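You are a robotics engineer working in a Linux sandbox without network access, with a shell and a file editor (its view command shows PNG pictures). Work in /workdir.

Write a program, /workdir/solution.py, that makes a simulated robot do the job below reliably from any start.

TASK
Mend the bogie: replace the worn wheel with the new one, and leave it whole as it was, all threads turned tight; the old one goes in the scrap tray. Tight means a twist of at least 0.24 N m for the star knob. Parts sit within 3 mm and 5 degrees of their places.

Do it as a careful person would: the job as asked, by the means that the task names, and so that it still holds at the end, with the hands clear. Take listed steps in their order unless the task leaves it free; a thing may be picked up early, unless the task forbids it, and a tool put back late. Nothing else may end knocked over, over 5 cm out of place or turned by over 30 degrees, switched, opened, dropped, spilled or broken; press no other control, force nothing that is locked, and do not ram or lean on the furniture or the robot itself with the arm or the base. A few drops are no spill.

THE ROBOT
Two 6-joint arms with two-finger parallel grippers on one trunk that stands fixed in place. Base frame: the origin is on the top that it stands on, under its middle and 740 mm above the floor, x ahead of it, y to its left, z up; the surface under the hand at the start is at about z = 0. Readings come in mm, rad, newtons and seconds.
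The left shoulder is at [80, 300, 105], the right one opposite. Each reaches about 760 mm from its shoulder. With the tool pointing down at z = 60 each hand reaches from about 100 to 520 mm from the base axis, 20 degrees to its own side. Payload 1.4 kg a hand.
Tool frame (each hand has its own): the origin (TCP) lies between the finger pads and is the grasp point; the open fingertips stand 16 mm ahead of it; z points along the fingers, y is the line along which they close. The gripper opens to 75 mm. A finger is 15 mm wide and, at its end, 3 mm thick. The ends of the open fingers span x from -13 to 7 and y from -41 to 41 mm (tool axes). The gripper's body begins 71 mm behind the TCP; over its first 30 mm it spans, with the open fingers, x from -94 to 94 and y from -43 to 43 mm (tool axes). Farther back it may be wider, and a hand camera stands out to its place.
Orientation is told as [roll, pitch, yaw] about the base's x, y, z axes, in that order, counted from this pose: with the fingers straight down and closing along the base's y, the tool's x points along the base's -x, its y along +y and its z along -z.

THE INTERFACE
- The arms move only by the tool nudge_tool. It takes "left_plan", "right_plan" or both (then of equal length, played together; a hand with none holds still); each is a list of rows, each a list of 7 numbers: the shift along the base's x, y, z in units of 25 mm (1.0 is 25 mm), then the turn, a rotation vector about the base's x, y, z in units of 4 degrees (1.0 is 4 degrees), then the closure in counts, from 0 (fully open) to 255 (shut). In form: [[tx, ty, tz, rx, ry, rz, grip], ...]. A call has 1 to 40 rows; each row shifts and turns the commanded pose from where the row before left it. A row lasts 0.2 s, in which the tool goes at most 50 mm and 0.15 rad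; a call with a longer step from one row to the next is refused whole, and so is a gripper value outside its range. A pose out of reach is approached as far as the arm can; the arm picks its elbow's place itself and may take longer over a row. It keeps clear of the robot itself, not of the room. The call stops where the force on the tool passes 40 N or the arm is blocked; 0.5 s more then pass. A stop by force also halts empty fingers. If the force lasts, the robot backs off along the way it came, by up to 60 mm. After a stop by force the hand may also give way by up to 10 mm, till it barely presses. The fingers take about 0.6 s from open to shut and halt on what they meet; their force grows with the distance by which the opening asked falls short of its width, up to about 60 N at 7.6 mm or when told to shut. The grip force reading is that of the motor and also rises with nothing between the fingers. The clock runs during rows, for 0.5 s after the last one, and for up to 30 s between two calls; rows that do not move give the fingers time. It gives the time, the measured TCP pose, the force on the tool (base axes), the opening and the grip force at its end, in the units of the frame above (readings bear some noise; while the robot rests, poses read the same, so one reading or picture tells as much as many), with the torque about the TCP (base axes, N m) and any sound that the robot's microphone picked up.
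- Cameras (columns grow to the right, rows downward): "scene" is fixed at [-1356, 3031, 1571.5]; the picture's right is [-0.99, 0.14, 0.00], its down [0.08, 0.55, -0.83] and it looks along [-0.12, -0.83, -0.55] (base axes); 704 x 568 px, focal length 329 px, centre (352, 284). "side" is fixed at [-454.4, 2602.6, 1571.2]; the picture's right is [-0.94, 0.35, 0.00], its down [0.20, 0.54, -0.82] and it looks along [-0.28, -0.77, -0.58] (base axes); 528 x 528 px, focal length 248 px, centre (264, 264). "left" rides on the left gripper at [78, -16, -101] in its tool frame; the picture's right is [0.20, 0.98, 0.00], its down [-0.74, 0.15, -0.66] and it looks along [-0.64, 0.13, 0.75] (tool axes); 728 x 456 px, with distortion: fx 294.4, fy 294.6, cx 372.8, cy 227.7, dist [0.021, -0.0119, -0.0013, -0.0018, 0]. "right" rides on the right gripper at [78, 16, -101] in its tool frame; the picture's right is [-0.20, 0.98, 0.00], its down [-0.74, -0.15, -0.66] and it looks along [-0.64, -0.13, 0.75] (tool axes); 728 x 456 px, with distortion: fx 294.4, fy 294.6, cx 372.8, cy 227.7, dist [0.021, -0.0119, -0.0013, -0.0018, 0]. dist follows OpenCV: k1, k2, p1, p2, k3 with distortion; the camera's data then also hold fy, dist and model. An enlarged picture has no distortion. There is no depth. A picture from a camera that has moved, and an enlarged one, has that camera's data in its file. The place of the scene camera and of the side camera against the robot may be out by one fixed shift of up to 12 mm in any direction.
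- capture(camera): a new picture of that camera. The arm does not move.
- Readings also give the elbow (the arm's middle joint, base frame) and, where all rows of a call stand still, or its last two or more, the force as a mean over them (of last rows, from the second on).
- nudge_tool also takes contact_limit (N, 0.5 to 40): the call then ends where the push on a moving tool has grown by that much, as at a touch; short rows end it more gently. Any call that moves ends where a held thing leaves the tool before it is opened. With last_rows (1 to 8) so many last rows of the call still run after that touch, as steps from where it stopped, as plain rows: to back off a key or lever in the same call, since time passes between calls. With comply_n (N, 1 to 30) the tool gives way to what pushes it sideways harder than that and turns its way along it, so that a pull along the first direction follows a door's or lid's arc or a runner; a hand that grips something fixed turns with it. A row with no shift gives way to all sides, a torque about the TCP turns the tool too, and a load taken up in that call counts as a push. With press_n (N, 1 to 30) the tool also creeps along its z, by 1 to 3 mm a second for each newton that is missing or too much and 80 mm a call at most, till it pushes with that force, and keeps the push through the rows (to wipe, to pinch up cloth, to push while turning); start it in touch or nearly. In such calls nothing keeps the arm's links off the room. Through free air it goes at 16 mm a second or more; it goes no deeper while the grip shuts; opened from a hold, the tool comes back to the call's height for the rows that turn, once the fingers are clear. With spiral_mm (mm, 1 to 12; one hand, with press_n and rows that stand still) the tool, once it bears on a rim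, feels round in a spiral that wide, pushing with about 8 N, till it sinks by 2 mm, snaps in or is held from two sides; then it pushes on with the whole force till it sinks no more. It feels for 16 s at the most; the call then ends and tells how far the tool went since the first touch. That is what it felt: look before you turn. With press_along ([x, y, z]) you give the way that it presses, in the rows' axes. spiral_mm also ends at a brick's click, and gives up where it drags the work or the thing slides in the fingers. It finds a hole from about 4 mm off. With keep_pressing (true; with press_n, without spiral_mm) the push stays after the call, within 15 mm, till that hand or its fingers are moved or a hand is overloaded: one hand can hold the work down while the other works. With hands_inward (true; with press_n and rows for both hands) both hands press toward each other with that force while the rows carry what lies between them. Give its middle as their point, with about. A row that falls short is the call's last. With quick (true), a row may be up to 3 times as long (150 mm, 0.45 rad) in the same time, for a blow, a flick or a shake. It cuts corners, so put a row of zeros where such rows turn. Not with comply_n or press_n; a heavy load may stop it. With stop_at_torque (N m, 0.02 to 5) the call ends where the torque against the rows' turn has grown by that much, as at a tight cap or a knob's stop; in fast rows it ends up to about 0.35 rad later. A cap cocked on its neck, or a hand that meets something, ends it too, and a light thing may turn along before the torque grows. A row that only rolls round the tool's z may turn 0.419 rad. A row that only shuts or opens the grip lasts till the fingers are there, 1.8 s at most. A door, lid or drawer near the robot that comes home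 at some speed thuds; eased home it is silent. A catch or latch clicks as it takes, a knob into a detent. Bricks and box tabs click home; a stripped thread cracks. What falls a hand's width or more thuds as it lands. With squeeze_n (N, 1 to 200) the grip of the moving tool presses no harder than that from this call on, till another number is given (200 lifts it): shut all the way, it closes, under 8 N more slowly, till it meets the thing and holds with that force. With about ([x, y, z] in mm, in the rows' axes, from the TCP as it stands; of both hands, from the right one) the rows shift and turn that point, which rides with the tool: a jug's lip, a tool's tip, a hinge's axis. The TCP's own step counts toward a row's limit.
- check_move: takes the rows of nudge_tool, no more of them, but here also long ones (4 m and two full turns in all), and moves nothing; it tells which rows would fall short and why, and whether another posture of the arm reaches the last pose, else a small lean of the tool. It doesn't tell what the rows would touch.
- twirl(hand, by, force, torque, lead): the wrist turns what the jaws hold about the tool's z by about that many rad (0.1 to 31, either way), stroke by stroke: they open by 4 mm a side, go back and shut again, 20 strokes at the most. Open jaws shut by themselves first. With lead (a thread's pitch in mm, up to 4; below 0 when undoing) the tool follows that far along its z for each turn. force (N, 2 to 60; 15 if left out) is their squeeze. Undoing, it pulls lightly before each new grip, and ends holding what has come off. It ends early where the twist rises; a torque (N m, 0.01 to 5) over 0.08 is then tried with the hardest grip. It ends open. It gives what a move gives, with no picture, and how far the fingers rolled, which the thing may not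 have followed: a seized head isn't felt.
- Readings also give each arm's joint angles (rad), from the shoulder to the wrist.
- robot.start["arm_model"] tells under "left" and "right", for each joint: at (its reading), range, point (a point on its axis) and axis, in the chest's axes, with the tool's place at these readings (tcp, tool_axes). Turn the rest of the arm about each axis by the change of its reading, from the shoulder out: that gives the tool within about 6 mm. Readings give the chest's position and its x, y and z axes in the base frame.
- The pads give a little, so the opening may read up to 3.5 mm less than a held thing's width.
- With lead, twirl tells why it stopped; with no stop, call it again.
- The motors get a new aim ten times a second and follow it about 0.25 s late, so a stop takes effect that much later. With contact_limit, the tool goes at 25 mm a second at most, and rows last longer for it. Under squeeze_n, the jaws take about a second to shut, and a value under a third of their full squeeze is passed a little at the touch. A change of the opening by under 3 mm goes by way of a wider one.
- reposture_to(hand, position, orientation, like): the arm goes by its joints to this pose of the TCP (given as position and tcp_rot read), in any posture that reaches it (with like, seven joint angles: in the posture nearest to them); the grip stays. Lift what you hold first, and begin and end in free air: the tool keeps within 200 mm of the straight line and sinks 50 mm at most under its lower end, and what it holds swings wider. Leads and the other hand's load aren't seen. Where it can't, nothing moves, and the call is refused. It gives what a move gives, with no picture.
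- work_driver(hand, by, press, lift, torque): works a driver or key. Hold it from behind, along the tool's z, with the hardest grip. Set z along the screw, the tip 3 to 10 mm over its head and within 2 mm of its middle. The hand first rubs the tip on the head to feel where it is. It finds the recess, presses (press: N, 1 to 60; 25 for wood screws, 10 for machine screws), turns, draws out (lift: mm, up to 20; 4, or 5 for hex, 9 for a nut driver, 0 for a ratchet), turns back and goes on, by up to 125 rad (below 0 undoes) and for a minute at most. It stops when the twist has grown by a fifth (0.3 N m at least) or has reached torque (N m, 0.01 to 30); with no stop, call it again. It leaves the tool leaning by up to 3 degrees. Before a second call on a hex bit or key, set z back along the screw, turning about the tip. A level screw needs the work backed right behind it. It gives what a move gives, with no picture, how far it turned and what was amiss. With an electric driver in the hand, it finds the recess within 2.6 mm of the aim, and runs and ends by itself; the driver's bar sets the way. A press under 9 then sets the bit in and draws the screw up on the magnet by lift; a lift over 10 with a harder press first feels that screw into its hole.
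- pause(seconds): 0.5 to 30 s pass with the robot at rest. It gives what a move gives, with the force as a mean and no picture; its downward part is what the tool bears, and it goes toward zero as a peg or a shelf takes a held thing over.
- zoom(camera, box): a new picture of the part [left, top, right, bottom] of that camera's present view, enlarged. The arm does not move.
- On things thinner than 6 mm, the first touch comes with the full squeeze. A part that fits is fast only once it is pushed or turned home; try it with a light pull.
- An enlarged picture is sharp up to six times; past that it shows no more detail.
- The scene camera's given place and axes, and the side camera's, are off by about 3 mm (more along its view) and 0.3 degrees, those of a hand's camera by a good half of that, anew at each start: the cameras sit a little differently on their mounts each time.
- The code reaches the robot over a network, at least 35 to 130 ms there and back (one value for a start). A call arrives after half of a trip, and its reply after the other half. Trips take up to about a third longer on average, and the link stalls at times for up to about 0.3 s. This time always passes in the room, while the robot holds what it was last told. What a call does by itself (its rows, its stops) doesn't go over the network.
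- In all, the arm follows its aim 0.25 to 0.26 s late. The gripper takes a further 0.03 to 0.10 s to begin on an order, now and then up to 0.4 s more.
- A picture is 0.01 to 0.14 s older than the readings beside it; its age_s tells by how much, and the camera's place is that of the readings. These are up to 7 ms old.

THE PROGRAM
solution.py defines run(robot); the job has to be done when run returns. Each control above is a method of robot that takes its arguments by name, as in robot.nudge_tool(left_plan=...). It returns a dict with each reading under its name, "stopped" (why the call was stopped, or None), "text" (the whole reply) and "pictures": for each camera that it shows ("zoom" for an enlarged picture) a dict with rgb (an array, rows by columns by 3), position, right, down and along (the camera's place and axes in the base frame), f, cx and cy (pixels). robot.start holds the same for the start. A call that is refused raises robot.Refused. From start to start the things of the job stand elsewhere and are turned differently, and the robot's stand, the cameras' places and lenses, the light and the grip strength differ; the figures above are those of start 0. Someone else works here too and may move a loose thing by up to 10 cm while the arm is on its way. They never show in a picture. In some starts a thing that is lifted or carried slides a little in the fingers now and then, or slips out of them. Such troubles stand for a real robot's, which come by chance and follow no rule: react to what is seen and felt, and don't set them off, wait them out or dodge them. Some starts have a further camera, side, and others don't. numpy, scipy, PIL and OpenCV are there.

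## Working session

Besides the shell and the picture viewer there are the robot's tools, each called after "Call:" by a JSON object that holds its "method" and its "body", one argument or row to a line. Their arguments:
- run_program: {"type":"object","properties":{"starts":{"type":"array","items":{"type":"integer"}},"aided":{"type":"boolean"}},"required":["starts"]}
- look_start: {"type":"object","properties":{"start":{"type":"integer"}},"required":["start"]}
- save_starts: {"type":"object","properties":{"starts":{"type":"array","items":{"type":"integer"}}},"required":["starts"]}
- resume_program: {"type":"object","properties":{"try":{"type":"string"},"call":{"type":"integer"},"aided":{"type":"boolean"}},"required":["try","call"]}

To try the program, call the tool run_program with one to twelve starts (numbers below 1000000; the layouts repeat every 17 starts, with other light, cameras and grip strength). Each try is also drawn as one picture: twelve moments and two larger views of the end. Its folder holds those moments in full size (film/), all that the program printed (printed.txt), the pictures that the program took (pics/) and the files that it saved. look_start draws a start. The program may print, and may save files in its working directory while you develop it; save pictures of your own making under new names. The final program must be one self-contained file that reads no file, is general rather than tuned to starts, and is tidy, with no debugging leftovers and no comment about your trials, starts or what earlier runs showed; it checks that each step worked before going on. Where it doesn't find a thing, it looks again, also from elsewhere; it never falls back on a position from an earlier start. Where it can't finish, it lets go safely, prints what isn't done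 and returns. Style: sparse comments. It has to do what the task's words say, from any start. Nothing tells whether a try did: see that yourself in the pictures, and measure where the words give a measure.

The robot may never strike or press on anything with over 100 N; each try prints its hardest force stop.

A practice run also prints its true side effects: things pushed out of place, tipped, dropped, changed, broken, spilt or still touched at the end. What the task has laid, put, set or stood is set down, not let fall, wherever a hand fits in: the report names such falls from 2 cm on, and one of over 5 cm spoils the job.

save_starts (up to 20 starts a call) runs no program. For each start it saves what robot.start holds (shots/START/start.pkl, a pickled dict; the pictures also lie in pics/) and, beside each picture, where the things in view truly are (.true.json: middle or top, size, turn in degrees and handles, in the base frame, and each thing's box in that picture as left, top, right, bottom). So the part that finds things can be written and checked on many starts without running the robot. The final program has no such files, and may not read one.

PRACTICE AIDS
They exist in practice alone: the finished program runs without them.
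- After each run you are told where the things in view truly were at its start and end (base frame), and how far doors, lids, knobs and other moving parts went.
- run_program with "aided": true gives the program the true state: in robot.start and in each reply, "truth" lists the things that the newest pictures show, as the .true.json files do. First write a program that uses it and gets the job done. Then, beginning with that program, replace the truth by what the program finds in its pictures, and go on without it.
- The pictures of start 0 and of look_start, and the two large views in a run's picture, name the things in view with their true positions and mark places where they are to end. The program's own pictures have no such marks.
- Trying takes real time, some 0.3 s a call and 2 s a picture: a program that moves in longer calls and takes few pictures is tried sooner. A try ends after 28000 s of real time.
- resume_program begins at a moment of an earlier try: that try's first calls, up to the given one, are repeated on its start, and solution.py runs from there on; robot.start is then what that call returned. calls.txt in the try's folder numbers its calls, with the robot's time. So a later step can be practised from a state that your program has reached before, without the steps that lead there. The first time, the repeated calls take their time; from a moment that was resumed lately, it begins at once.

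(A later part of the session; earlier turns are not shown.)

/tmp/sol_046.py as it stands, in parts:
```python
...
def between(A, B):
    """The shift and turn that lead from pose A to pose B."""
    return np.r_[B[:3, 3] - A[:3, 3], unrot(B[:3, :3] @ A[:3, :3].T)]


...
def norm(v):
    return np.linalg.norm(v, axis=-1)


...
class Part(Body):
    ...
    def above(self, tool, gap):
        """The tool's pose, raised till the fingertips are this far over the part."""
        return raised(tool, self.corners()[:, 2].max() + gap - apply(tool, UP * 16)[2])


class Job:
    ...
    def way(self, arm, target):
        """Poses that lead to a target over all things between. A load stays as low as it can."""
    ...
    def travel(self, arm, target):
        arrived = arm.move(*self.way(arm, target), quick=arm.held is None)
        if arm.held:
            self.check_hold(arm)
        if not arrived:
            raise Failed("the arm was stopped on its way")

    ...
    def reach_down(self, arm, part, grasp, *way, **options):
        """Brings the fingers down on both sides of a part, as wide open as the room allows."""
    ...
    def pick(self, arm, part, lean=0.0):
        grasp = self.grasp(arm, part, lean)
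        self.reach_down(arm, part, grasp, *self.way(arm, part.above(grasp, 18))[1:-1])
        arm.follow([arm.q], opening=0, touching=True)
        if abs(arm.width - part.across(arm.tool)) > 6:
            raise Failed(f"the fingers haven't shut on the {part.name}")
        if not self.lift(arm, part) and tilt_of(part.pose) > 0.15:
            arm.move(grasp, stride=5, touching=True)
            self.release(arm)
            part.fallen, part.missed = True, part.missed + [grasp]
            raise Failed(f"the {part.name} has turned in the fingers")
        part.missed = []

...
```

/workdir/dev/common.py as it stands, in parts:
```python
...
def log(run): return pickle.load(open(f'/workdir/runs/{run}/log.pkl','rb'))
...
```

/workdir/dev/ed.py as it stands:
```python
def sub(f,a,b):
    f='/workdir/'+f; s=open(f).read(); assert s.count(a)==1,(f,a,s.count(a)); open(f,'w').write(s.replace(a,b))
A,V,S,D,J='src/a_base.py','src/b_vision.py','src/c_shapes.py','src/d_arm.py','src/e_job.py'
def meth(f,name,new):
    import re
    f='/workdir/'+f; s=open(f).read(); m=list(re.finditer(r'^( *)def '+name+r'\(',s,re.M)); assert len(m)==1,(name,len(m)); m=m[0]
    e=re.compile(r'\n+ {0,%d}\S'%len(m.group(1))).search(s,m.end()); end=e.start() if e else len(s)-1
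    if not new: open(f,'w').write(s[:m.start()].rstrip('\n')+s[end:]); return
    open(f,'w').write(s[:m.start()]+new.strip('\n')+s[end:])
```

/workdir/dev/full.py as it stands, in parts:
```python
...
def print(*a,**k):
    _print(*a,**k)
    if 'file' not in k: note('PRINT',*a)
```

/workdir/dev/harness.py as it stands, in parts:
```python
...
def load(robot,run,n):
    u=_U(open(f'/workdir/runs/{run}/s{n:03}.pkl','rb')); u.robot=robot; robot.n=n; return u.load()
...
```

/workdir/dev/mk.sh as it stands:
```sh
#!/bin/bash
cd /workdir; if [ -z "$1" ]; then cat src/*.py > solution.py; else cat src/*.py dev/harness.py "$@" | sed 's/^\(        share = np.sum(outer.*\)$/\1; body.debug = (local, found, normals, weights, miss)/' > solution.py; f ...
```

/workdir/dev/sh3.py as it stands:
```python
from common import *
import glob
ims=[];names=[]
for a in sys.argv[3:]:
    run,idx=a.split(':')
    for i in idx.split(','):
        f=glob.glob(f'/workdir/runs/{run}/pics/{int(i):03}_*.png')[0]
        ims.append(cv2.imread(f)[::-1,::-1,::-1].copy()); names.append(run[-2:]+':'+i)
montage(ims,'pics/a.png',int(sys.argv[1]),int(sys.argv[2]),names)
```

```bash
cd /workdir; ls runs/046_start4000; for r in 046_start4000 043_start3014; do echo $r; awk '{d=$2-p; p=$2; if($4=="nudge_tool") printf "%d:%.1f ", $1, d; else printf "[%s] ", substr($4,1,2)}' runs/$r/calls.txt; echo; done; for d in runs/046_start*; do echo -n "${d#runs/}: "; ls $d/pics 2>/dev/null| grep png | grep -v zoom | sed 's/.png//; s/_left/L/; s/_right/R/' | awk '$0+0>31' | tr '\n' ' '; echo " zooms $(ls $d/pics 2>/dev/null| grep -c zoom.png)"; done
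```

```text
calls.txt
film
film.png
pics
printed.txt
solution.py
046_start4000
1:1.8 2:2.0 [zo] 4:2.6 [ca] 6:4.4 [ca] 8:3.2 [ca] 10:3.7 [ca] [ca] 13:3.7 [ca] 15:3.9 [ca] 17:4.1 [ca] 19:3.4 [ca] 21:6.4 [ca] 23:5.8 [zo] 25:4.8 26:4.0 27:4.4 28:4.0 29:4.5 30:4.0 31:4.4 32:4.0 33:4.7 34:4.0 35:4.4 36:4.0 37:4.4 38:4.1 39:4.4 40:4.0 41:4.4 42:4.0 43:4.5 44:1.7 45:3.4 46:4.5 47:1.8 48:3.4 49:1.3 [zo] [ch] 52:7.1 [zo] 54:1.9 55:1.8 [zo] 57:4.5 [zo] 59:3.4 60:4.0 61:4.2 62:4.0 63:4.5 64:4.0 65:4.4 66:4.0 67:4.5 68:4.0 69:4.4 70:4.0 71:4.4 72:4.2 73:4.4 74:4.0 75:4.7 76:4.1 77:4.4 78:1.7 79:3.5 80:1.2 [zo] [ch] 83:8.3 [zo] 85:1.9 86:1.8 [zo] [ch] 89:3.4 [zo] [ch] 92:2.6 93:1.9 94:2.1 [zo] [ch] 97:5.9 [zo] 99:1.6 100:1.8 [zo] [ch] 103:3.4 [zo] [ch] 106:2.6 107:1.4 108:2.6 [zo] [ch] 111:5.3 [ca] 113:2.7 [zo] 115:3.5 116:2.0 [zo] [ch] 119:6.4 [zo] [ch] 122:2.6 123:1.9 124:1.2 [zo] [ch] 127:3.9 [zo] 129:1.9 [zo] 131:1.3 [zo] 133:1.4 134:1.1 [zo] 136:1.3 137:1.0 138:0.9 139:0.8 140:0.8 141:0.8 [zo] 143:1.2 144:1.9 145:2.1 [zo] [ch] 148:3.4 [zo] [ca] [ch] 152:3.5 [zo] [ch] 155:5.8 156:1.2 157:1.0 158:1.8 159:1.0 160:1.4 161:1.8 [zo] [ch] 164:2.7 [zo] 166:1.8 167:1.8 [zo] [ch] 170:2.6 [zo] [ch] 173:2.7 174:0.8 175:1.9 176:1.1 [zo] [ch] 179:4.3 [zo] 181:2.0 [zo] 183:1.3 184:0.8 185:0.8 186:0.8 [zo] 188:1.4 189:0.8 190:1.0 [zo] 192:1.3 193:1.6 194:1.8 [zo] [ch] 197:3.3 [zo] [ch] 200:2.6 201:1.4 202:1.2 [zo] [ch] 205:4.5 [zo] 207:2.0 [zo] 209:1.3 210:0.8 [zo] 212:1.3 213:1.0 214:1.8 [zo] [ch] 217:3.7 [zo] [ch] 220:2.6 221:1.4 222:1.2 [zo] [ch] 225:3.2 [zo] 227:1.9 [zo] [zo] 230:1.4 231:1.0 232:1.8 [zo] 234:2.8 [zo] 236:4.1 237:5.0 238:4.6 239:5.5 240:4.6 241:5.8 242:4.6 243:5.0 244:4.7 245:5.4 246:4.6 247:5.4 248:4.6 249:5.5 250:4.6 251:6.6 252:4.6 253:13.9 254:0.9 255:0.9 256:0.8 257:0.8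 258:0.8 259:4.7 260:0.7 261:6.8 262:0.8 263:0.8 264:0.8 265:1.2 266:1.0 267:2.0 [zo] 269:3.6 [zo] 271:4.5 272:5.4 273:4.7 274:5.4 275:4.7 276:5.4 277:4.8 278:5.4 279:4.7 280:5.8 281:4.9 282:5.0 283:4.6 284:5.4 285:4.6 286:5.4 287:4.7 288:13.7 289:1.2 290:4.6 291:2.9 292:0.8 293:0.8 294:0.8 295:0.8 296:1.4 297:1.0 298:2.0 [zo] 300:4.4 
043_start3014
1:1.9 2:2.0 [zo] 4:2.7 [ca] 6:5.0 [ca] 8:3.3 [ca] 10:3.8 [ca] [ca] 13:3.2 [ca] 15:3.9 [ca] 17:4.2 [ca] 19:3.4 [ca] 21:6.5 [ca] 23:6.0 [zo] 25:4.9 26:4.0 27:4.9 28:4.0 29:4.5 30:4.0 31:4.5 32:4.0 33:4.5 34:4.0 35:4.4 36:4.1 37:4.4 38:4.1 39:4.4 40:4.0 41:4.5 42:4.0 43:4.5 44:4.0 45:4.5 46:4.0 47:1.3 [zo] [ch] 50:7.1 [zo] 52:1.9 53:1.8 [zo] 55:4.5 [zo] 57:3.5 58:4.1 59:4.5 60:4.0 61:4.5 62:4.0 63:4.5 64:4.0 65:4.5 66:4.0 67:4.5 68:4.0 69:4.5 70:4.0 71:4.5 72:4.0 73:4.5 74:4.0 75:4.5 76:4.0 77:1.3 [zo] [ch] 80:8.1 [zo] 82:1.9 83:1.8 [zo] [ch] 86:3.2 [zo] [ch] 89:2.7 90:1.4 91:2.1 [zo] [ch] 94:6.1 [zo] 96:1.7 97:1.8 [zo] [ch] 100:3.4 [zo] [ch] 103:2.6 104:2.0 105:2.6 [zo] [ch] 108:5.4 [ca] [ch] 111:3.3 [ca] 113:2.7 [zo] 115:1.9 116:2.1 [zo] [ch] 119:6.3 [zo] [ch] 122:2.6 123:2.0 124:1.2 [zo] [ch] 127:3.9 [zo] 129:2.0 [zo] 131:1.6 [zo] 133:1.4 134:1.4 [zo] 136:1.3 137:0.8 138:0.8 [zo] 140:1.4 141:2.0 142:2.3 [zo] [ch] 145:3.6 [zo] [ch] 148:2.6 149:1.5 150:1.2 [zo] [ch] 153:6.0 [zo] 155:2.0 [zo] 157:1.3 158:0.8 159:0.8 [zo] 161:1.4 162:1.6 163:1.8 [zo] [ch] 166:3.1 [zo] [ch] 169:2.6 170:1.5 171:1.2 [zo] [ch] 174:4.7 [zo] 176:1.9 [zo] 178:1.3 179:0.9 180:0.8 [zo] 182:1.4 183:1.1 184:1.8 [zo] [ch] 187:3.7 [zo] [ch] 190:2.4 191:1.6 192:1.3 [zo] [ch] 195:3.3 [zo] 197:2.0 [zo] 199:1.3 200:0.8 201:0.9 [zo] 203:1.3 204:0.8 205:0.9 206:0.8 207:0.8 208:0.8 [zo] 210:1.3 211:1.0 212:1.9 [zo] 214:2.8 [zo] 216:3.9 217:4.6 218:4.7 219:4.6 220:4.7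 221:5.0 222:4.7 223:5.4 224:4.7 225:5.0 226:4.7 227:5.0 228:4.7 229:5.8 230:4.7 231:5.4 232:4.7 233:12.3 234:0.8 235:0.8 236:0.8 237:0.9 238:0.8 239:0.8 240:4.7 241:6.1 242:0.8 243:0.9 244:0.8 245:0.8 246:1.2 247:1.1 248:2.0 [zo] 250:3.5 [zo] 252:4.3 253:6.2 254:4.6 255:5.1 256:4.6 257:5.1 258:4.6 259:5.1 260:4.6 261:5.1 262:4.6 263:5.5 264:4.6 265:5.5 266:4.6 267:5.0 268:4.7 269:15.3 270:1.2 271:4.6 272:5.0 273:0.8 274:0.8 275:0.9 276:1.2 277:1.0 278:2.0 [zo] 280:4.3 
046_start4000: 142L 183L  zooms 53
046_start4001: 137L 150R 152R 155R  zooms 52
046_start4002: 134L 147R 150R 152R  zooms 56
046_start4003: 136L 149R 151R 154R  zooms 54
046_start4004: 137L 141L 153L  zooms 57
046_start4005: 143L 191R 193R 195R  zooms 55
046_start4006: 134L 137L 147L  zooms 49
046_start4007: 135L 148R 150R 153R 157L 160L  zooms 67
046_start4008: 032L 035L 037L 040L 042L 159L  zooms 56
046_start4009: 135L 138L  zooms 48
046_start4010: 134L  zooms 48
046_start4011: 134L 137L 206L  zooms 49
```

```bash
cd /workdir; cat > solution.py <<'E'
def run(robot):
    print(robot.start["text"])
E
ls runs/046_start4000/pics | grep png | sed 's/.png//; s/_zoom/z/; s/_left/L/; s/_right/R/' | tr '\n' ' '; echo; for s in 4004 4007; do ls runs/046_start$s/pics | grep png | sed 's/.png//; s/_zoom/z/; s/_left/L/; s/_right/R/' | tr '\n' ' '; echo; done
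```

```text
000L 000R 000_scene 000_side 003z 006L 008L 011L 013L 014L 017L 020L 022L 025L 028L 031z 068z 072z 075z 078z 107z 111z 114z 118z 123z 127z 130z 133z 139z 142L 145z 148z 151z 157z 160z 162z 164z 167z 175z 179z 182z 183L 186z 196z 199z 202z 206z 212z 215z 217z 223z 227z 231z 234z 239z 243z 245z 248z 252z 255z 261z 264z 266z 267z 271z 273z 310z 312z 345z 
000L 000R 000_scene 000_side 003z 006L 008L 011L 013L 014L 017L 020L 022L 025L 028L 031z 064z 068z 071z 074z 105z 108z 112z 115z 121z 124z 127z 131z 137L 141L 144z 150z 153L 155z 158z 162z 167z 170z 172z 176z 180z 182z 185z 186z 190z 193z 199z 202z 204z 212z 215z 220z 223z 228z 232z 234z 236z 239z 243z 246z 252z 255z 257z 259z 262z 264z 266z 271z 274z 278z 281z 312z 314z 344z 
000L 000R 000_scene 000_side 003z 006L 008L 011L 013L 014L 017L 020L 023z 056z 061z 064z 067z 100z 104z 107z 110z 116z 119z 123z 126z 131z 135L 137z 140z 146z 148R 150R 153R 155z 157L 160L 164z 170z 173z 176z 179z 185z 188z 191z 194z 200z 203z 206z 211z 216z 219z 221z 222z 225z 241z 243z 247z 250z 256z 259z 261z 263z 265z 267z 270z 277z 279z 284z 287z 292z 295z 297z 298z 303z 306z 311z 314z 316z 317z 321z 324z 356z 358z 400z 
```

Call:
{"method": "resume_program", "body": {
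  "try": "046_start4000",
  "call": 115
}}

```text
start 4000: the program ran to its end; ended at 316 s after 0 calls; force stops 0; side effects: shuttle wheel worn is still touched; picture: runs/047_start4000/film.png
truly, at the start (base frame, mm): scrap tray top [259.0, 430.0, 4.0], turned -90.0 degrees; scrap tray middle [259.0, 430.0, 18.0], turned -90.0 degrees; leaflet middle [577.0, 137.0, 133.0], turned -91.0 degrees
truly, at the end (base frame, mm): wheel guard middle [201.0, -10.0, 13.0], turned 150.0 degrees; scrap tray top [259.0, 430.0, 4.0], turned -90.0 degrees; scrap tray middle [259.0, 430.0, 18.0], turned -90.0 degrees; leaflet middle [577.0, 137.0, 133.0], turned -91.0 degrees
clock: 315.8
left_position: [251.2, 441.4, 29.9]
left_tcp_rot: [0.037, -0.063, 0.59]
left_ft_force: [1.4, 0.0, 3.6]
left_ft_torque: [-0.01, 0.1, 0.04]
left_width: 51.0
left_gripper_force: 54.9
left_joint angles: [-0.607, 0.051, 0.0, 2.152, 0.874, 1.607, -0.017]
left_elbow: [87.0, 319.1, 368.8]
right_position: [397.9, -293.5, 122.9]
right_tcp_rot: [0.016, 0.014, -0.005]
right_ft_force: [-0.2, 0.5, -0.3]
right_ft_torque: [0.02, -0.01, -0.01]
right_width: 74.9
right_gripper_force: 0.1
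right_joint angles: [0.01, 0.447, 0.0, 1.288, 1.422, 1.555, 0.014]
right_elbow: [193.9, -299.0, 343.3]
left joints allow a turn about the tool's z of: [2.094, -2.269]
chest position: [0.0, -0.0, 105.0]
chest axes: [[1.0, 0.0, 0.0], [0.0, 1.0, 0.0], [0.0, 0.0, 1.0]]
```

```bash
cd /workdir; export OMP_NUM_THREADS=1; cat > /tmp/t_st.py <<'E'
import pickle,glob,collections
for f in sorted(glob.glob('/workdir/runs/04[014]_*/log.pkl')):
    L=pickle.load(open(f,'rb')); last=None
    for n,name,kw,r in L:
        s=[l for l in r['text'].split('\n') if l.startswith('stops so far')]
        if s and s!=last: last=s; first=(n,r['stopped'])
    print(f[14:-8],last,first if last else '')
E
python3 /tmp/t_st.py | cut -c1-220 | head -40; python3 dev/sh3.py 4 400 046_start4000:182,183,186,196,199,202 046_start4004:137,141,144,158 046_start4007:140,155,157,160,164,400
```

```text
040_start1020 None 
040_start1023 None 
040_start1024 None 
040_start1025 None 
040_start1026 None 
040_start5 None 
040_start71 None 
040_start79 None 
040_start8 None 
040_start85 None 
040_start90 None 
040_start91 None 
041_start2018 None 
041_start2019 None 
041_start2020 None 
041_start2021 None 
041_start2022 None 
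041_start2023 None 
041_start2024 None 
041_start2025 None 
041_start2031 None 
041_start2032 None 
041_start2041 None 
041_start2042 None 
044_start200 None 
044_start201 None 
044_start202 None 
044_start204 None 
044_start205 None 
044_start206 None 
044_start207 None 
044_start208 None 
044_start209 None 
044_start211 None 
044_start215 None 
044_start219 None 
```

View /workdir/pics/a.png

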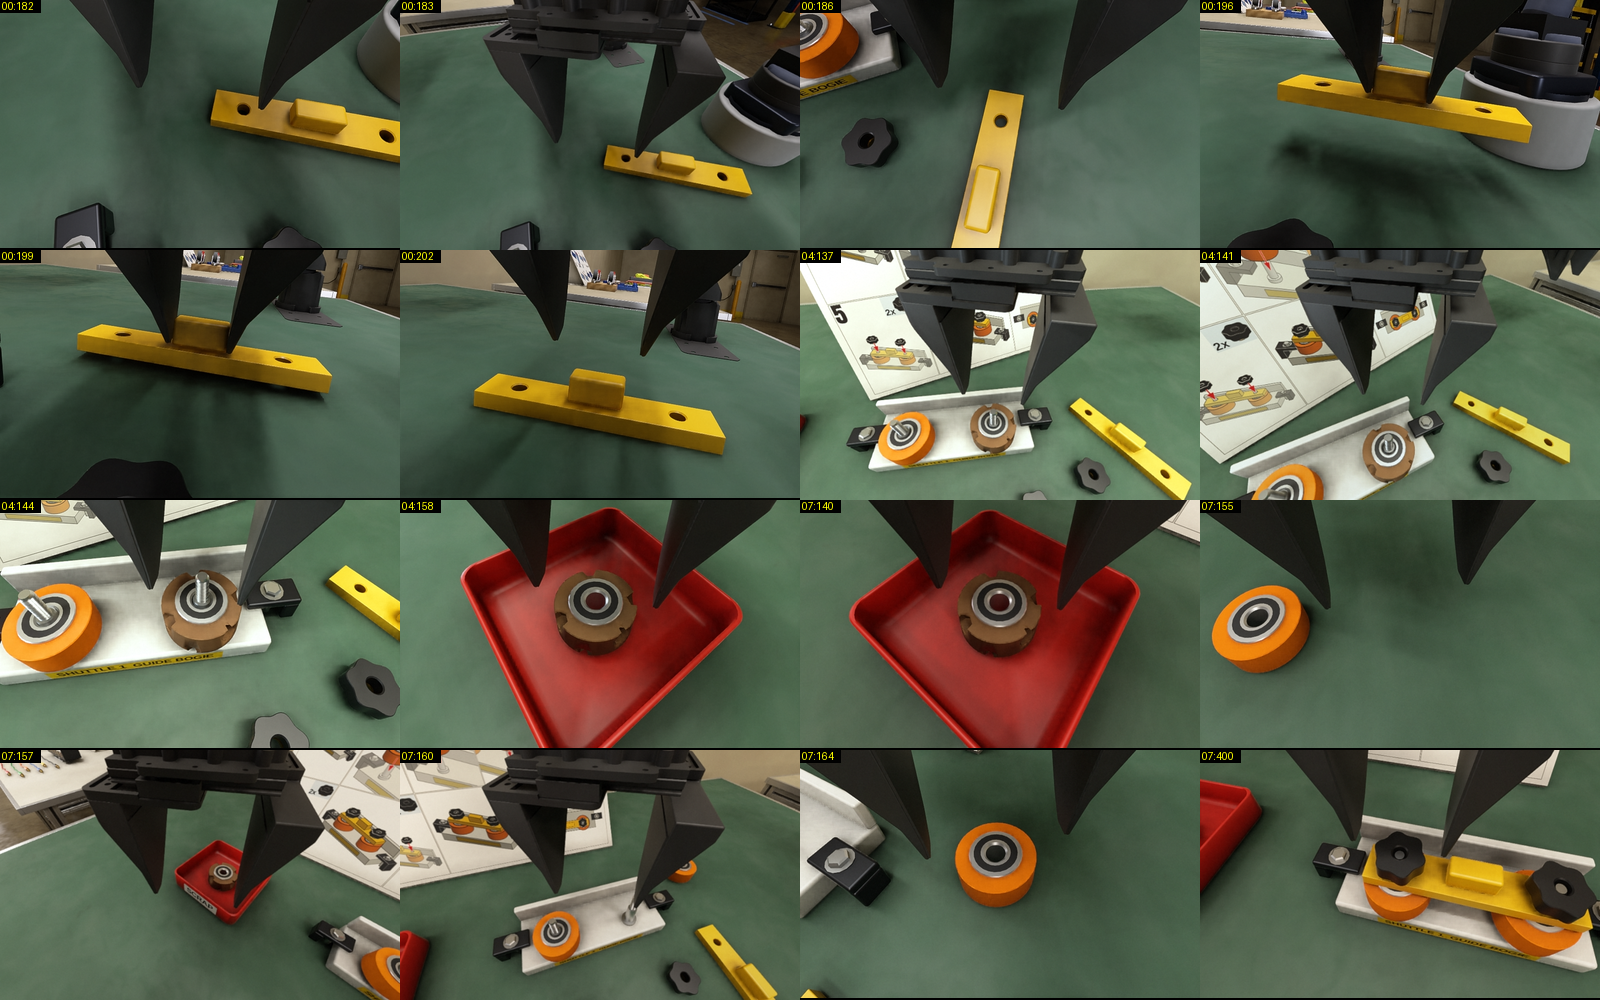

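Call:
{"method": "resume_program", "body": {
  "try": "046_start4000",
  "call": 155
}}

```text
start 4000: the program ran to its end; ended at 371 s after 0 calls; force stops 1, the hardest at 40 N; side effects: none; picture: runs/048_start4000/film.png
truly, at the start (base frame, mm): scrap tray top [259.0, 430.0, 4.0], turned -90.0 degrees; scrap tray middle [259.0, 430.0, 18.0], turned -90.0 degrees; leaflet middle [577.0, 137.0, 133.0], turned -91.0 degrees
truly, at the end (base frame, mm): wheel guard middle [124.0, 11.0, 13.0], turned 150.0 degrees; worn wheel middle [257.0, 434.0, 17.0], turned -27.0 degrees; scrap tray top [259.0, 430.0, 4.0], turned -90.0 degrees; scrap tray middle [259.0, 430.0, 18.0], turned -90.0 degrees
clock: 370.8
left_position: [117.8, 20.0, 47.5]
left_tcp_rot: [0.046, -0.68, -2.147]
left_ft_force: [0.4, 0.0, -1.5]
left_ft_torque: [-0.08, -0.01, -0.01]
left_width: 48.1
left_gripper_force: 0.0
left_joint angles: [1.178, -0.202, 0.0, 2.393, 0.483, 1.056, -0.827]
left_elbow: [47.0, 330.1, 363.8]
right_position: [397.9, -293.5, 122.9]
right_tcp_rot: [0.016, 0.014, -0.005]
right_ft_force: [-0.2, 0.5, -0.3]
right_ft_torque: [0.02, -0.01, -0.01]
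right_width: 74.9
right_gripper_force: 0.1
right_joint angles: [0.01, 0.447, 0.0, 1.288, 1.422, 1.555, 0.014]
right_elbow: [193.9, -299.0, 343.3]
left joints allow a turn about the tool's z of: [1.222, -3.142]
chest position: [0.0, -0.0, 105.0]
chest axes: [[1.0, 0.0, 0.0], [0.0, 1.0, 0.0], [0.0, 0.0, 1.0]]
stops so far: 1, the hardest at 40 N
stopped in row 25 (left hand): the force on the tool passed its limit at 40 N (the readings are from after the stop); the commanded pose is now the measured one
```

Call:
{"method": "resume_program", "body": {
  "try": "046_start4000",
  "call": 161
}}

```text
start 4000: the program ran to its end; ended at 379 s after 0 calls; force stops 1, the hardest at 40 N; side effects: shuttle guard is still touched; picture: runs/049_start4000/film.png
truly, at the start (base frame, mm): scrap tray top [259.0, 430.0, 4.0], turned -90.0 degrees; scrap tray middle [259.0, 430.0, 18.0], turned -90.0 degrees; leaflet middle [577.0, 137.0, 133.0], turned -91.0 degrees
truly, at the end (base frame, mm): wheel middle [259.0, 198.0, 38.0], turned -90.0 degrees; wheel middle [259.0, 102.0, 38.0], turned -14.0 degrees; wheel guard middle [119.0, 15.0, 45.0], turned 150.0 degrees; star knob middle [177.0, 151.0, 9.0], turned 97.0 degrees; star knob middle [180.0, 81.0, 9.0], turned -79.0 degrees; worn wheel middle [257.0, 434.0, 17.0], turned -27.0 degrees; scrap tray top [259.0, 430.0, 4.0], turned -90.0 degrees; scrap tray middle [259.0, 430.0, 18.0], turned -90.0 degrees
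clock: 379.0
left_position: [125.9, 16.4, 67.3]
left_tcp_rot: [0.077, -0.687, -2.153]
left_ft_force: [0.4, -0.2, -4.5]
left_ft_torque: [-0.08, -0.02, -0.04]
left_width: 31.2
left_gripper_force: 55.0
left_joint angles: [1.159, -0.227, 0.0, 2.335, 0.545, 1.059, -0.836]
left_elbow: [44.0, 336.1, 361.8]
right_position: [397.9, -293.5, 122.9]
right_tcp_rot: [0.016, 0.014, -0.005]
right_ft_force: [-0.2, 0.5, -0.3]
right_ft_torque: [0.02, -0.01, -0.01]
right_width: 74.9
right_gripper_force: 0.1
right_joint angles: [0.01, 0.447, 0.0, 1.288, 1.422, 1.555, 0.014]
right_elbow: [193.9, -299.0, 343.3]
left joints allow a turn about the tool's z of: [1.222, -3.142]
chest position: [0.0, -0.0, 105.0]
chest axes: [[1.0, 0.0, 0.0], [0.0, 1.0, 0.0], [0.0, 0.0, 1.0]]
stops so far: 1, the hardest at 40 N
```

```bash
cd /workdir; python3 - <<'E'
import sys; sys.path.insert(0,'dev'); sys.dont_write_bytecode=True
from ed import *
sub(J,"""        self.reach_down(arm, part, grasp, *self.way(arm, part.above(grasp, 18))[1:-1])
""","""        hover = part.above(grasp, 18)
        if norm(between(arm.tool, hover) * (1, 1, 1, 80, 80, 80)) > 40:
            self.travel(arm, hover)
        self.reach_down(arm, part, grasp, *self.way(arm, hover)[1:-1])
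""")
E
dev/mk.sh; awk 'length>120' solution.py; diff /tmp/sol_046.py solution.py; cp solution.py /tmp/sol_050.py; rm -rf /tmp/src_050; cp -r src /tmp/src_050; python3 -c "print([s%17 for s in range(4998,5022)])"
```

```text
1236c1236,1239
<         self.reach_down(arm, part, grasp, *self.way(arm, part.above(grasp, 18))[1:-1])
---
>         hover = part.above(grasp, 18)
>         if norm(between(arm.tool, hover) * (1, 1, 1, 80, 80, 80)) > 40:
>             self.travel(arm, hover)
>         self.reach_down(arm, part, grasp, *self.way(arm, hover)[1:-1])
[0, 1, 2, 3, 4, 5, 6, 7, 8, 9, 10, 11, 12, 13, 14, 15, 16, 0, 1, 2, 3, 4, 5, 6]
```

Call:
{"method": "run_program", "body": {
  "starts": [4998,4999,5000,5001,5002,5003,5004,5005,5006,5007,5008,5009]
}}

```text
start 4998: the program ran to its end; ended at 674 s after 283 calls; force stops 0; side effects: none; picture: runs/050_start4998/film.png
truly, at the start (base frame, mm): leaflet middle [536.0, 202.0, 133.0], turned -93.0 degrees; scrap tray middle [259.0, 480.0, 18.0], turned -90.0 degrees
truly, at the end (base frame, mm): wheel middle [259.0, 248.0, 38.0], turned -90.0 degrees; wheel middle [259.0, 152.0, 38.0], turned 61.0 degrees; wheel guard middle [259.0, 200.0, 65.0], turned -90.0 degrees; star knob middle [259.0, 248.0, 70.0], turned -32.0 degrees; star knob middle [259.0, 152.0, 70.0], turned -161.0 degrees; worn wheel middle [261.0, 480.0, 17.0], turned -33.0 degrees; scrap tray top [259.0, 480.0, 4.0], turned -90.0 degrees; scrap tray middle [259.0, 480.0, 18.0], turned -90.0 degrees; leaflet middle [536.0, 202.0, 133.0], turned -93.0 degrees
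Done: the new wheel is in, both knobs are tight and the worn wheel is in the scrap tray.

start 4999: the program ran to its end; ended at 843 s after 375 calls; force stops 0; side effects: none; picture: runs/050_start4999/film.png
truly, at the start (base frame, mm): leaflet middle [496.0, 206.0, 133.0], turned -106.0 degrees; scrap tray middle [259.0, 530.0, 18.0], turned -90.0 degrees
truly, at the end (base frame, mm): wheel middle [259.0, 298.0, 38.0], turned -90.0 degrees; wheel middle [259.0, 202.0, 38.0], turned -170.0 degrees; wheel guard middle [259.0, 251.0, 65.0], turned -90.0 degrees; star knob middle [259.0, 298.0, 70.0], turned -4.0 degrees; star knob middle [259.0, 202.0, 70.0], turned 153.0 degrees; worn wheel middle [261.0, 532.0, 17.0], turned -14.0 degrees; scrap tray middle [259.0, 530.0, 18.0], turned -90.0 degrees; leaflet middle [496.0, 206.0, 133.0], turned -106.0 degrees
Trying again: the right knob isn't in the fingers.
Done: the new wheel is in, both knobs are tight and the worn wheel is in the scrap tray.

start 5000: the program ran to its end; ended at 757 s after 334 calls; force stops 0; side effects: none; picture: runs/050_start5000/film.png
truly, at the start (base frame, mm): wheel middle [448.0, 91.0, 38.0], turned 180.0 degrees; wheel middle [25.0, 109.0, 13.0], turned -112.0 degrees; wheel guard middle [400.0, 91.0, 65.0], turned -180.0 degrees; star knob middle [448.0, 91.0, 70.0], turned -180.0 degrees; worn wheel middle [352.0, 91.0, 38.0], turned 180.0 degrees; leaflet middle [427.0, -123.0, 133.0], turned -171.0 degrees; scrap tray middle [680.0, 91.0, 18.0], turned -180.0 degrees
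truly, at the end (base frame, mm): wheel middle [448.0, 91.0, 38.0], turned 180.0 degrees; wheel middle [352.0, 91.0, 38.0], turned -154.0 degrees; wheel guard middle [400.0, 91.0, 65.0], turned 180.0 degrees; star knob middle [448.0, 91.0, 70.0], turned 175.0 degrees; star knob middle [352.0, 91.0, 70.0], turned 155.0 degrees; worn wheel middle [673.0, 89.0, 17.0], turned -163.0 degrees; scrap tray top [682.0, 90.0, 4.0], turned -180.0 degrees; leaflet middle [427.0, -123.0, 133.0], turned -171.0 degrees
Done: the new wheel is in, both knobs are tight and the worn wheel is in the scrap tray.

start 5001: the program ran to its end; ended at 731 s after 317 calls; force stops 0; side effects: none; picture: runs/050_start5001/film.png
truly, at the start (base frame, mm): scrap tray top [309.0, 430.0, 4.0], turned -90.0 degrees; scrap tray middle [309.0, 430.0, 18.0], turned -90.0 degrees; leaflet middle [579.0, 105.0, 133.0], turned -83.0 degrees
truly, at the end (base frame, mm): wheel middle [309.0, 198.0, 38.0], turned -90.0 degrees; wheel middle [309.0, 102.0, 38.0], turned -11.0 degrees; wheel guard middle [309.0, 150.0, 65.0], turned -90.0 degrees; star knob middle [309.0, 198.0, 70.0], turned -154.0 degrees; star knob middle [309.0, 102.0, 70.0], turned -34.0 degrees; worn wheel middle [310.0, 433.0, 17.0], turned -69.0 degrees; scrap tray top [309.0, 430.0, 4.0], turned -90.0 degrees; scrap tray middle [309.0, 430.0, 18.0], turned -90.0 degrees
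Done: the new wheel is in, both knobs are tight and the worn wheel is in the scrap tray.

start 5002: the program ran to its end; ended at 670 s after 316 calls; force stops 0; side effects: none; picture: runs/050_start5002/film.png
truly, at the start (base frame, mm): wheel middle [430.0, 199.0, 13.0], turned 34.0 degrees; scrap tray top [309.0, 430.0, 4.0], turned -90.0 degrees; scrap tray middle [309.0, 430.0, 18.0], turned -90.0 degrees; leaflet middle [638.0, 241.0, 133.0], turned -83.0 degrees
truly, at the end (base frame, mm): wheel middle [309.0, 198.0, 38.0], turned -90.0 degrees; wheel middle [309.0, 102.0, 38.0], turned 25.0 degrees; wheel guard middle [309.0, 150.0, 65.0], turned -90.0 degrees; star knob middle [309.0, 198.0, 70.0], turned -129.0 degrees; star knob middle [309.0, 102.0, 70.0], turned -4.0 degrees; worn wheel middle [311.0, 432.0, 17.0], turned -43.0 degrees; scrap tray top [309.0, 430.0, 4.0], turned -90.0 degrees; scrap tray middle [309.0, 430.0, 18.0], turned -90.0 degrees
Done: the new wheel is in, both knobs are tight and the worn wheel is in the scrap tray.

start 5003: the program ran to its end; ended at 703 s after 308 calls; force stops 0; side effects: none; picture: runs/050_start5003/film.png
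truly, at the start (base frame, mm): scrap tray middle [259.0, 430.0, 18.0], turned -90.0 degrees; leaflet middle [577.0, 137.0, 133.0], turned -91.0 degrees
truly, at the end (base frame, mm): wheel middle [259.0, 198.0, 38.0], turned -90.0 degrees; wheel middle [259.0, 102.0, 38.0], turned -13.0 degrees; wheel guard middle [259.0, 150.0, 65.0], turned -90.0 degrees; star knob middle [259.0, 198.0, 70.0], turned 153.0 degrees; star knob middle [259.0, 102.0, 70.0], turned -67.0 degrees; worn wheel middle [259.0, 435.0, 17.0], turned -29.0 degrees; scrap tray top [259.0, 430.0, 4.0], turned -90.0 degrees; scrap tray middle [259.0, 430.0, 18.0], turned -90.0 degrees; leaflet middle [577.0, 137.0, 133.0], turned -91.0 degrees
Done: the new wheel is in, both knobs are tight and the worn wheel is in the scrap tray.

start 5004: the program ran to its end; ended at 713 s after 312 calls; force stops 0; side effects: none; picture: runs/050_start5004/film.png
truly, at the start (base frame, mm): wheel middle [159.0, -167.0, 13.0], turned -30.0 degrees; scrap tray top [309.0, 430.0, 4.0], turned -90.0 degrees; leaflet middle [575.0, 214.0, 133.0], turned -80.0 degrees; scrap tray middle [309.0, 430.0, 18.0], turned -90.0 degrees
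truly, at the end (base frame, mm): wheel middle [309.0, 198.0, 38.0], turned -90.0 degrees; wheel middle [309.0, 102.0, 38.0], turned -1.0 degrees; wheel guard middle [309.0, 150.0, 65.0], turned -91.0 degrees; star knob middle [309.0, 198.0, 70.0], turned -120.0 degrees; star knob middle [309.0, 102.0, 70.0], turned 144.0 degrees; worn wheel middle [309.0, 432.0, 17.0], turned -40.0 degrees; scrap tray top [309.0, 430.0, 4.0], turned -90.0 degrees; scrap tray middle [309.0, 430.0, 18.0], turned -90.0 degrees; leaflet middle [575.0, 214.0, 133.0], turned -80.0 degrees
Done: the new wheel is in, both knobs are tight and the worn wheel is in the scrap tray.

start 5005: the program ran to its end; ended at 744 s after 339 calls; force stops 0; side effects: none; picture: runs/050_start5005/film.png
truly, at the start (base frame, mm): wheel middle [323.0, -197.0, 13.0], turned -62.0 degrees; wheel guard middle [309.0, 150.0, 65.0], turned -90.0 degrees; scrap tray top [309.0, 430.0, 4.0], turned -90.0 degrees; leaflet middle [516.0, 141.0, 133.0], turned -90.0 degrees; scrap tray middle [309.0, 430.0, 18.0], turned -90.0 degrees
truly, at the end (base frame, mm): wheel middle [309.0, 198.0, 38.0], turned -90.0 degrees; wheel middle [309.0, 102.0, 38.0], turned 55.0 degrees; wheel guard middle [309.0, 150.0, 65.0], turned -90.0 degrees; star knob middle [309.0, 198.0, 70.0], turned -131.0 degrees; star knob middle [309.0, 102.0, 70.0], turned 166.0 degrees; scrap tray top [309.0, 430.0, 4.0], turned -90.0 degrees; scrap tray middle [309.0, 430.0, 18.0], turned -90.0 degrees; leaflet middle [516.0, 141.0, 133.0], turned -90.0 degrees
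Done: the new wheel is in, both knobs are tight and the worn wheel is in the scrap tray.

start 5006: the program ran to its end; ended at 698 s after 306 calls; force stops 0; side effects: none; picture: runs/050_start5006/film.png
truly, at the start (base frame, mm): wheel middle [394.0, 169.0, 38.0], turned -135.0 degrees; wheel middle [61.0, -140.0, 13.0], turned -81.0 degrees; wheel guard middle [360.0, 135.0, 65.0], turned -135.0 degrees; star knob middle [394.0, 169.0, 70.0], turned -135.0 degrees; scrap tray top [558.0, 333.0, 4.0], turned -135.0 degrees; scrap tray middle [558.0, 333.0, 18.0], turned -135.0 degrees; leaflet middle [638.0, 0.0, 133.0], turned -147.0 degrees
truly, at the end (base frame, mm): wheel middle [394.0, 169.0, 38.0], turned -135.0 degrees; wheel middle [326.0, 101.0, 38.0], turned -14.0 degrees; wheel guard middle [360.0, 135.0, 65.0], turned -135.0 degrees; star knob middle [394.0, 169.0, 70.0], turned -141.0 degrees; star knob middle [326.0, 101.0, 70.0], turned -117.0 degrees; worn wheel middle [557.0, 331.0, 17.0], turned 173.0 degrees; scrap tray top [558.0, 333.0, 4.0], turned -135.0 degrees; scrap tray middle [558.0, 333.0, 18.0], turned -135.0 degrees
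Done: the new wheel is in, both knobs are tight and the worn wheel is in the scrap tray.

start 5007: the program ran to its end; ended at 832 s after 384 calls; force stops 0; side effects: none; picture: runs/050_start5007/film.png
truly, at the start (base frame, mm): wheel middle [259.0, 248.0, 38.0], turned -90.0 degrees; wheel middle [150.0, 205.0, 13.0], turned -49.0 degrees; wheel guard middle [259.0, 200.0, 65.0], turned -90.0 degrees; star knob middle [259.0, 248.0, 70.0], turned -90.0 degrees; star knob middle [259.0, 152.0, 70.0], turned -90.0 degrees; worn wheel middle [259.0, 152.0, 38.0], turned -90.0 degrees; scrap tray top [259.0, 480.0, 4.0], turned -90.0 degrees; leaflet middle [496.0, 166.0, 133.0], turned -72.0 degrees; scrap tray middle [259.0, 480.0, 18.0], turned -90.0 degrees
truly, at the end (base frame, mm): wheel middle [259.0, 248.0, 38.0], turned -90.0 degrees; wheel middle [259.0, 152.0, 38.0], turned -81.0 degrees; wheel guard middle [259.0, 200.0, 65.0], turned -89.0 degrees; star knob middle [259.0, 248.0, 70.0], turned -59.0 degrees; star knob middle [259.0, 152.0, 70.0], turned 171.0 degrees; worn wheel middle [256.0, 479.0, 17.0], turned -31.0 degrees; scrap tray middle [259.0, 480.0, 18.0], turned -90.0 degrees; leaflet middle [496.0, 166.0, 133.0], turned -72.0 degrees
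Trying again: the guard isn't in the fingers.
Trying again: the guard isn't in the fingers.
Trying again: the guard isn't in the fingers.
Trying again: the guard isn't in the fingers.
Done: the new wheel is in, both knobs are tight and the worn wheel is in the scrap tray.

start 5008: the program ran to its end; ended at 793 s after 368 calls; force stops 0; side effects: none; picture: runs/050_start5008/film.png
truly, at the start (base frame, mm): wheel middle [259.0, 198.0, 38.0], turned -90.0 degrees; wheel middle [156.0, -10.0, 13.0], turned -108.0 degrees; wheel guard middle [259.0, 150.0, 65.0], turned -90.0 degrees; star knob middle [259.0, 198.0, 70.0], turned -90.0 degrees; star knob middle [259.0, 102.0, 70.0], turned -90.0 degrees; worn wheel middle [259.0, 102.0, 38.0], turned -90.0 degrees; scrap tray middle [259.0, 430.0, 18.0], turned -90.0 degrees; leaflet middle [518.0, 18.0, 133.0], turned -89.0 degrees
truly, at the end (base frame, mm): wheel middle [259.0, 198.0, 38.0], turned -90.0 degrees; wheel middle [259.0, 102.0, 38.0], turned -65.0 degrees; wheel guard middle [259.0, 151.0, 65.0], turned -90.0 degrees; star knob middle [259.0, 198.0, 70.0], turned 176.0 degrees; star knob middle [259.0, 102.0, 70.0], turned -92.0 degrees; worn wheel middle [257.0, 435.0, 17.0], turned -101.0 degrees; scrap tray top [259.0, 430.0, 4.0], turned -90.0 degrees; scrap tray middle [259.0, 430.0, 18.0], turned -90.0 degrees; leaflet middle [518.0, 18.0, 133.0], turned -89.0 degrees
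Trying again: the worn wheel isn't in the fingers.
Done: the new wheel is in, both knobs are tight and the worn wheel is in the scrap tray.

start 5009: the program ran to its end; ended at 686 s after 273 calls; force stops 0; side effects: none; picture: runs/050_start5009/film.png
truly, at the start (base frame, mm): wheel middle [309.0, 298.0, 38.0], turned -90.0 degrees; wheel guard middle [309.0, 250.0, 65.0], turned -90.0 degrees; star knob middle [309.0, 298.0, 70.0], turned -90.0 degrees; scrap tray top [309.0, 530.0, 4.0], turned -90.0 degrees; leaflet middle [570.0, 316.0, 133.0], turned -103.0 degrees; scrap tray middle [309.0, 530.0, 18.0], turned -90.0 degrees
truly, at the end (base frame, mm): wheel middle [309.0, 298.0, 38.0], turned -90.0 degrees; wheel middle [309.0, 202.0, 38.0], turned -158.0 degrees; wheel guard middle [309.0, 250.0, 65.0], turned -91.0 degrees; star knob middle [309.0, 298.0, 70.0], turned -58.0 degrees; star knob middle [309.0, 202.0, 70.0], turned -50.0 degrees; worn wheel middle [306.0, 529.0, 17.0], turned -25.0 degrees; scrap tray top [309.0, 530.0, 4.0], turned -90.0 degrees; scrap tray middle [309.0, 530.0, 18.0], turned -90.0 degrees; leaflet middle [570.0, 316.0, 133.0], turned -103.0 degrees
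Done: the new wheel is in, both knobs are tight and the worn wheel is in the scrap tray.
```

```bash
cd /workdir; for d in runs/050_start*; do echo -n "${d#runs/}: "; ls $d/pics 2>/dev/null| grep png | grep -v zoom | sed 's/.png//; s/_left/L/; s/_right/R/' | awk '$0+0>31' | tr '\n' ' '; echo " zooms $(ls $d/pics 2>/dev/null| grep -c zoom.png)"; done; for s in 5007 5005; do ls runs/050_start$s/pics | grep png | sed 's/.png//; s/_zoom/z/; s/_left/L/; s/_right/R/' | tr '\n' ' '; echo; done
```

```text
050_start4998: 142L  zooms 53
050_start4999: 141L 208L 210L 248L 252L 270L 288L 307L 325L  zooms 69
050_start5000: 033L 035L 163L  zooms 50
050_start5001: 137L 150R 153R 155R  zooms 54
050_start5002: 137L  zooms 57
050_start5003: 143L  zooms 50
050_start5004: 136L 149R 151R 154R  zooms 59
050_start5005: 134L 147R 149R 152R 156L 158L  zooms 58
050_start5006: 136L 150R 152R 154R 202L  zooms 58
050_start5007: 129L 131L 134L 136L 138L 140L 143L 145L 147L 150L 165L 168L 182L 184L 187L 199L 246L 249L 303L 337L  zooms 62
050_start5008: 147L 151L 163L  zooms 56
050_start5009: 134L 137L  zooms 47
000L 000R 000_scene 000_side 003z 006L 008L 011L 013L 014L 017L 020L 022L 025L 028L 031z 068z 072z 075z 078z 109z 112z 116z 119z 125z 129L 131L 134L 136L 138L 140L 143L 145L 147L 150L 154z 165L 168L 171z 177z 182L 184L 187L 191z 196z 199L 202z 205z 208z 215z 218z 221z 222z 225z 230z 232z 236z 239z 246L 249L 252z 258z 261z 264z 267z 272z 276z 278z 283z 288z 291z 295z 299z 302z 303L 307z 312z 315z 317z 319z 325z 328z 333z 336z 337L 340z 345z 348z 350z 354z 359z 363z 365z 396z 398z 432z 
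000L 000R 000_scene 000_side 003z 006L 008L 011L 013L 014L 017L 020L 023z 056z 061z 064z 067z 099z 103z 106z 109z 115z 118z 122z 125z 131z 134L 136z 139z 145z 147R 149R 152R 154z 156L 158L 163z 168z 172z 175z 179z 185z 188z 190z 194z 197z 204z 208z 211z 216z 220z 222z 232z 237z 242z 246z 250z 253z 257z 260z 265z 269z 271z 274z 278z 281z 286z 290z 292z 296z 300z 302z 334z 336z 385z 
```

```bash
cd /workdir; OMP_NUM_THREADS=1 python3 dev/sh3.py 4 400 050_start5007:119,125,129,150,154,165,168,171,177,182,184,187,236,239,246,249,252,258,261 050_start5005:139; awk '{d=$2-p; p=$2; if($1>88 && $1<215) {if($4=="nudge_tool") printf "%d:%.1f ", $1, d; else printf "[%s] ", substr($4,1,2)}}' runs/050_start5007/calls.txt
```

```text
[ch] 90:3.9 [zo] [ch] 93:2.4 94:1.4 95:2.0 [zo] [ch] 98:3.8 99:1.6 [ca] 101:3.6 [ca] 103:5.0 [ca] 105:3.9 [ca] 107:3.6 [ca] 109:6.6 [ca] 111:3.0 [ca] 113:3.6 [ca] 115:5.3 [ca] [ch] 118:2.7 [ca] [ch] 121:3.1 [zo] [ch] 124:2.4 125:1.2 126:1.0 127:1.8 128:0.8 129:1.4 130:2.3 131:2.4 [ca] [ch] 134:2.9 [ca] [ch] 137:2.4 [zo] [ch] 140:2.4 141:0.8 142:1.4 143:2.0 [zo] [ch] 146:2.8 147:2.4 [ca] 149:4.4 [ca] [ch] 152:3.8 [ca] [ch] 155:3.4 [zo] [ch] 158:2.6 159:2.0 160:2.6 [zo] [ch] 163:5.3 [ca] 165:2.7 [zo] 167:1.8 168:1.6 [zo] [ch] 171:5.2 [zo] [ch] [ch] [ch] 176:2.4 177:1.9 178:1.2 [zo] [ch] 181:3.7 [zo] 183:1.9 [zo] [zo] 186:1.2 187:1.4 [zo] 189:1.3 190:0.8 191:0.8 192:0.7 [zo] 194:1.3 [zo] 196:1.3 197:1.8 198:2.2 [zo] [ch] 201:3.6 [zo] [ch] 204:2.8 205:1.9 206:2.3 207:2.3 [ca] [ch] 210:2.2 [ca] [ch] 213:2.5 [zo] 
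```

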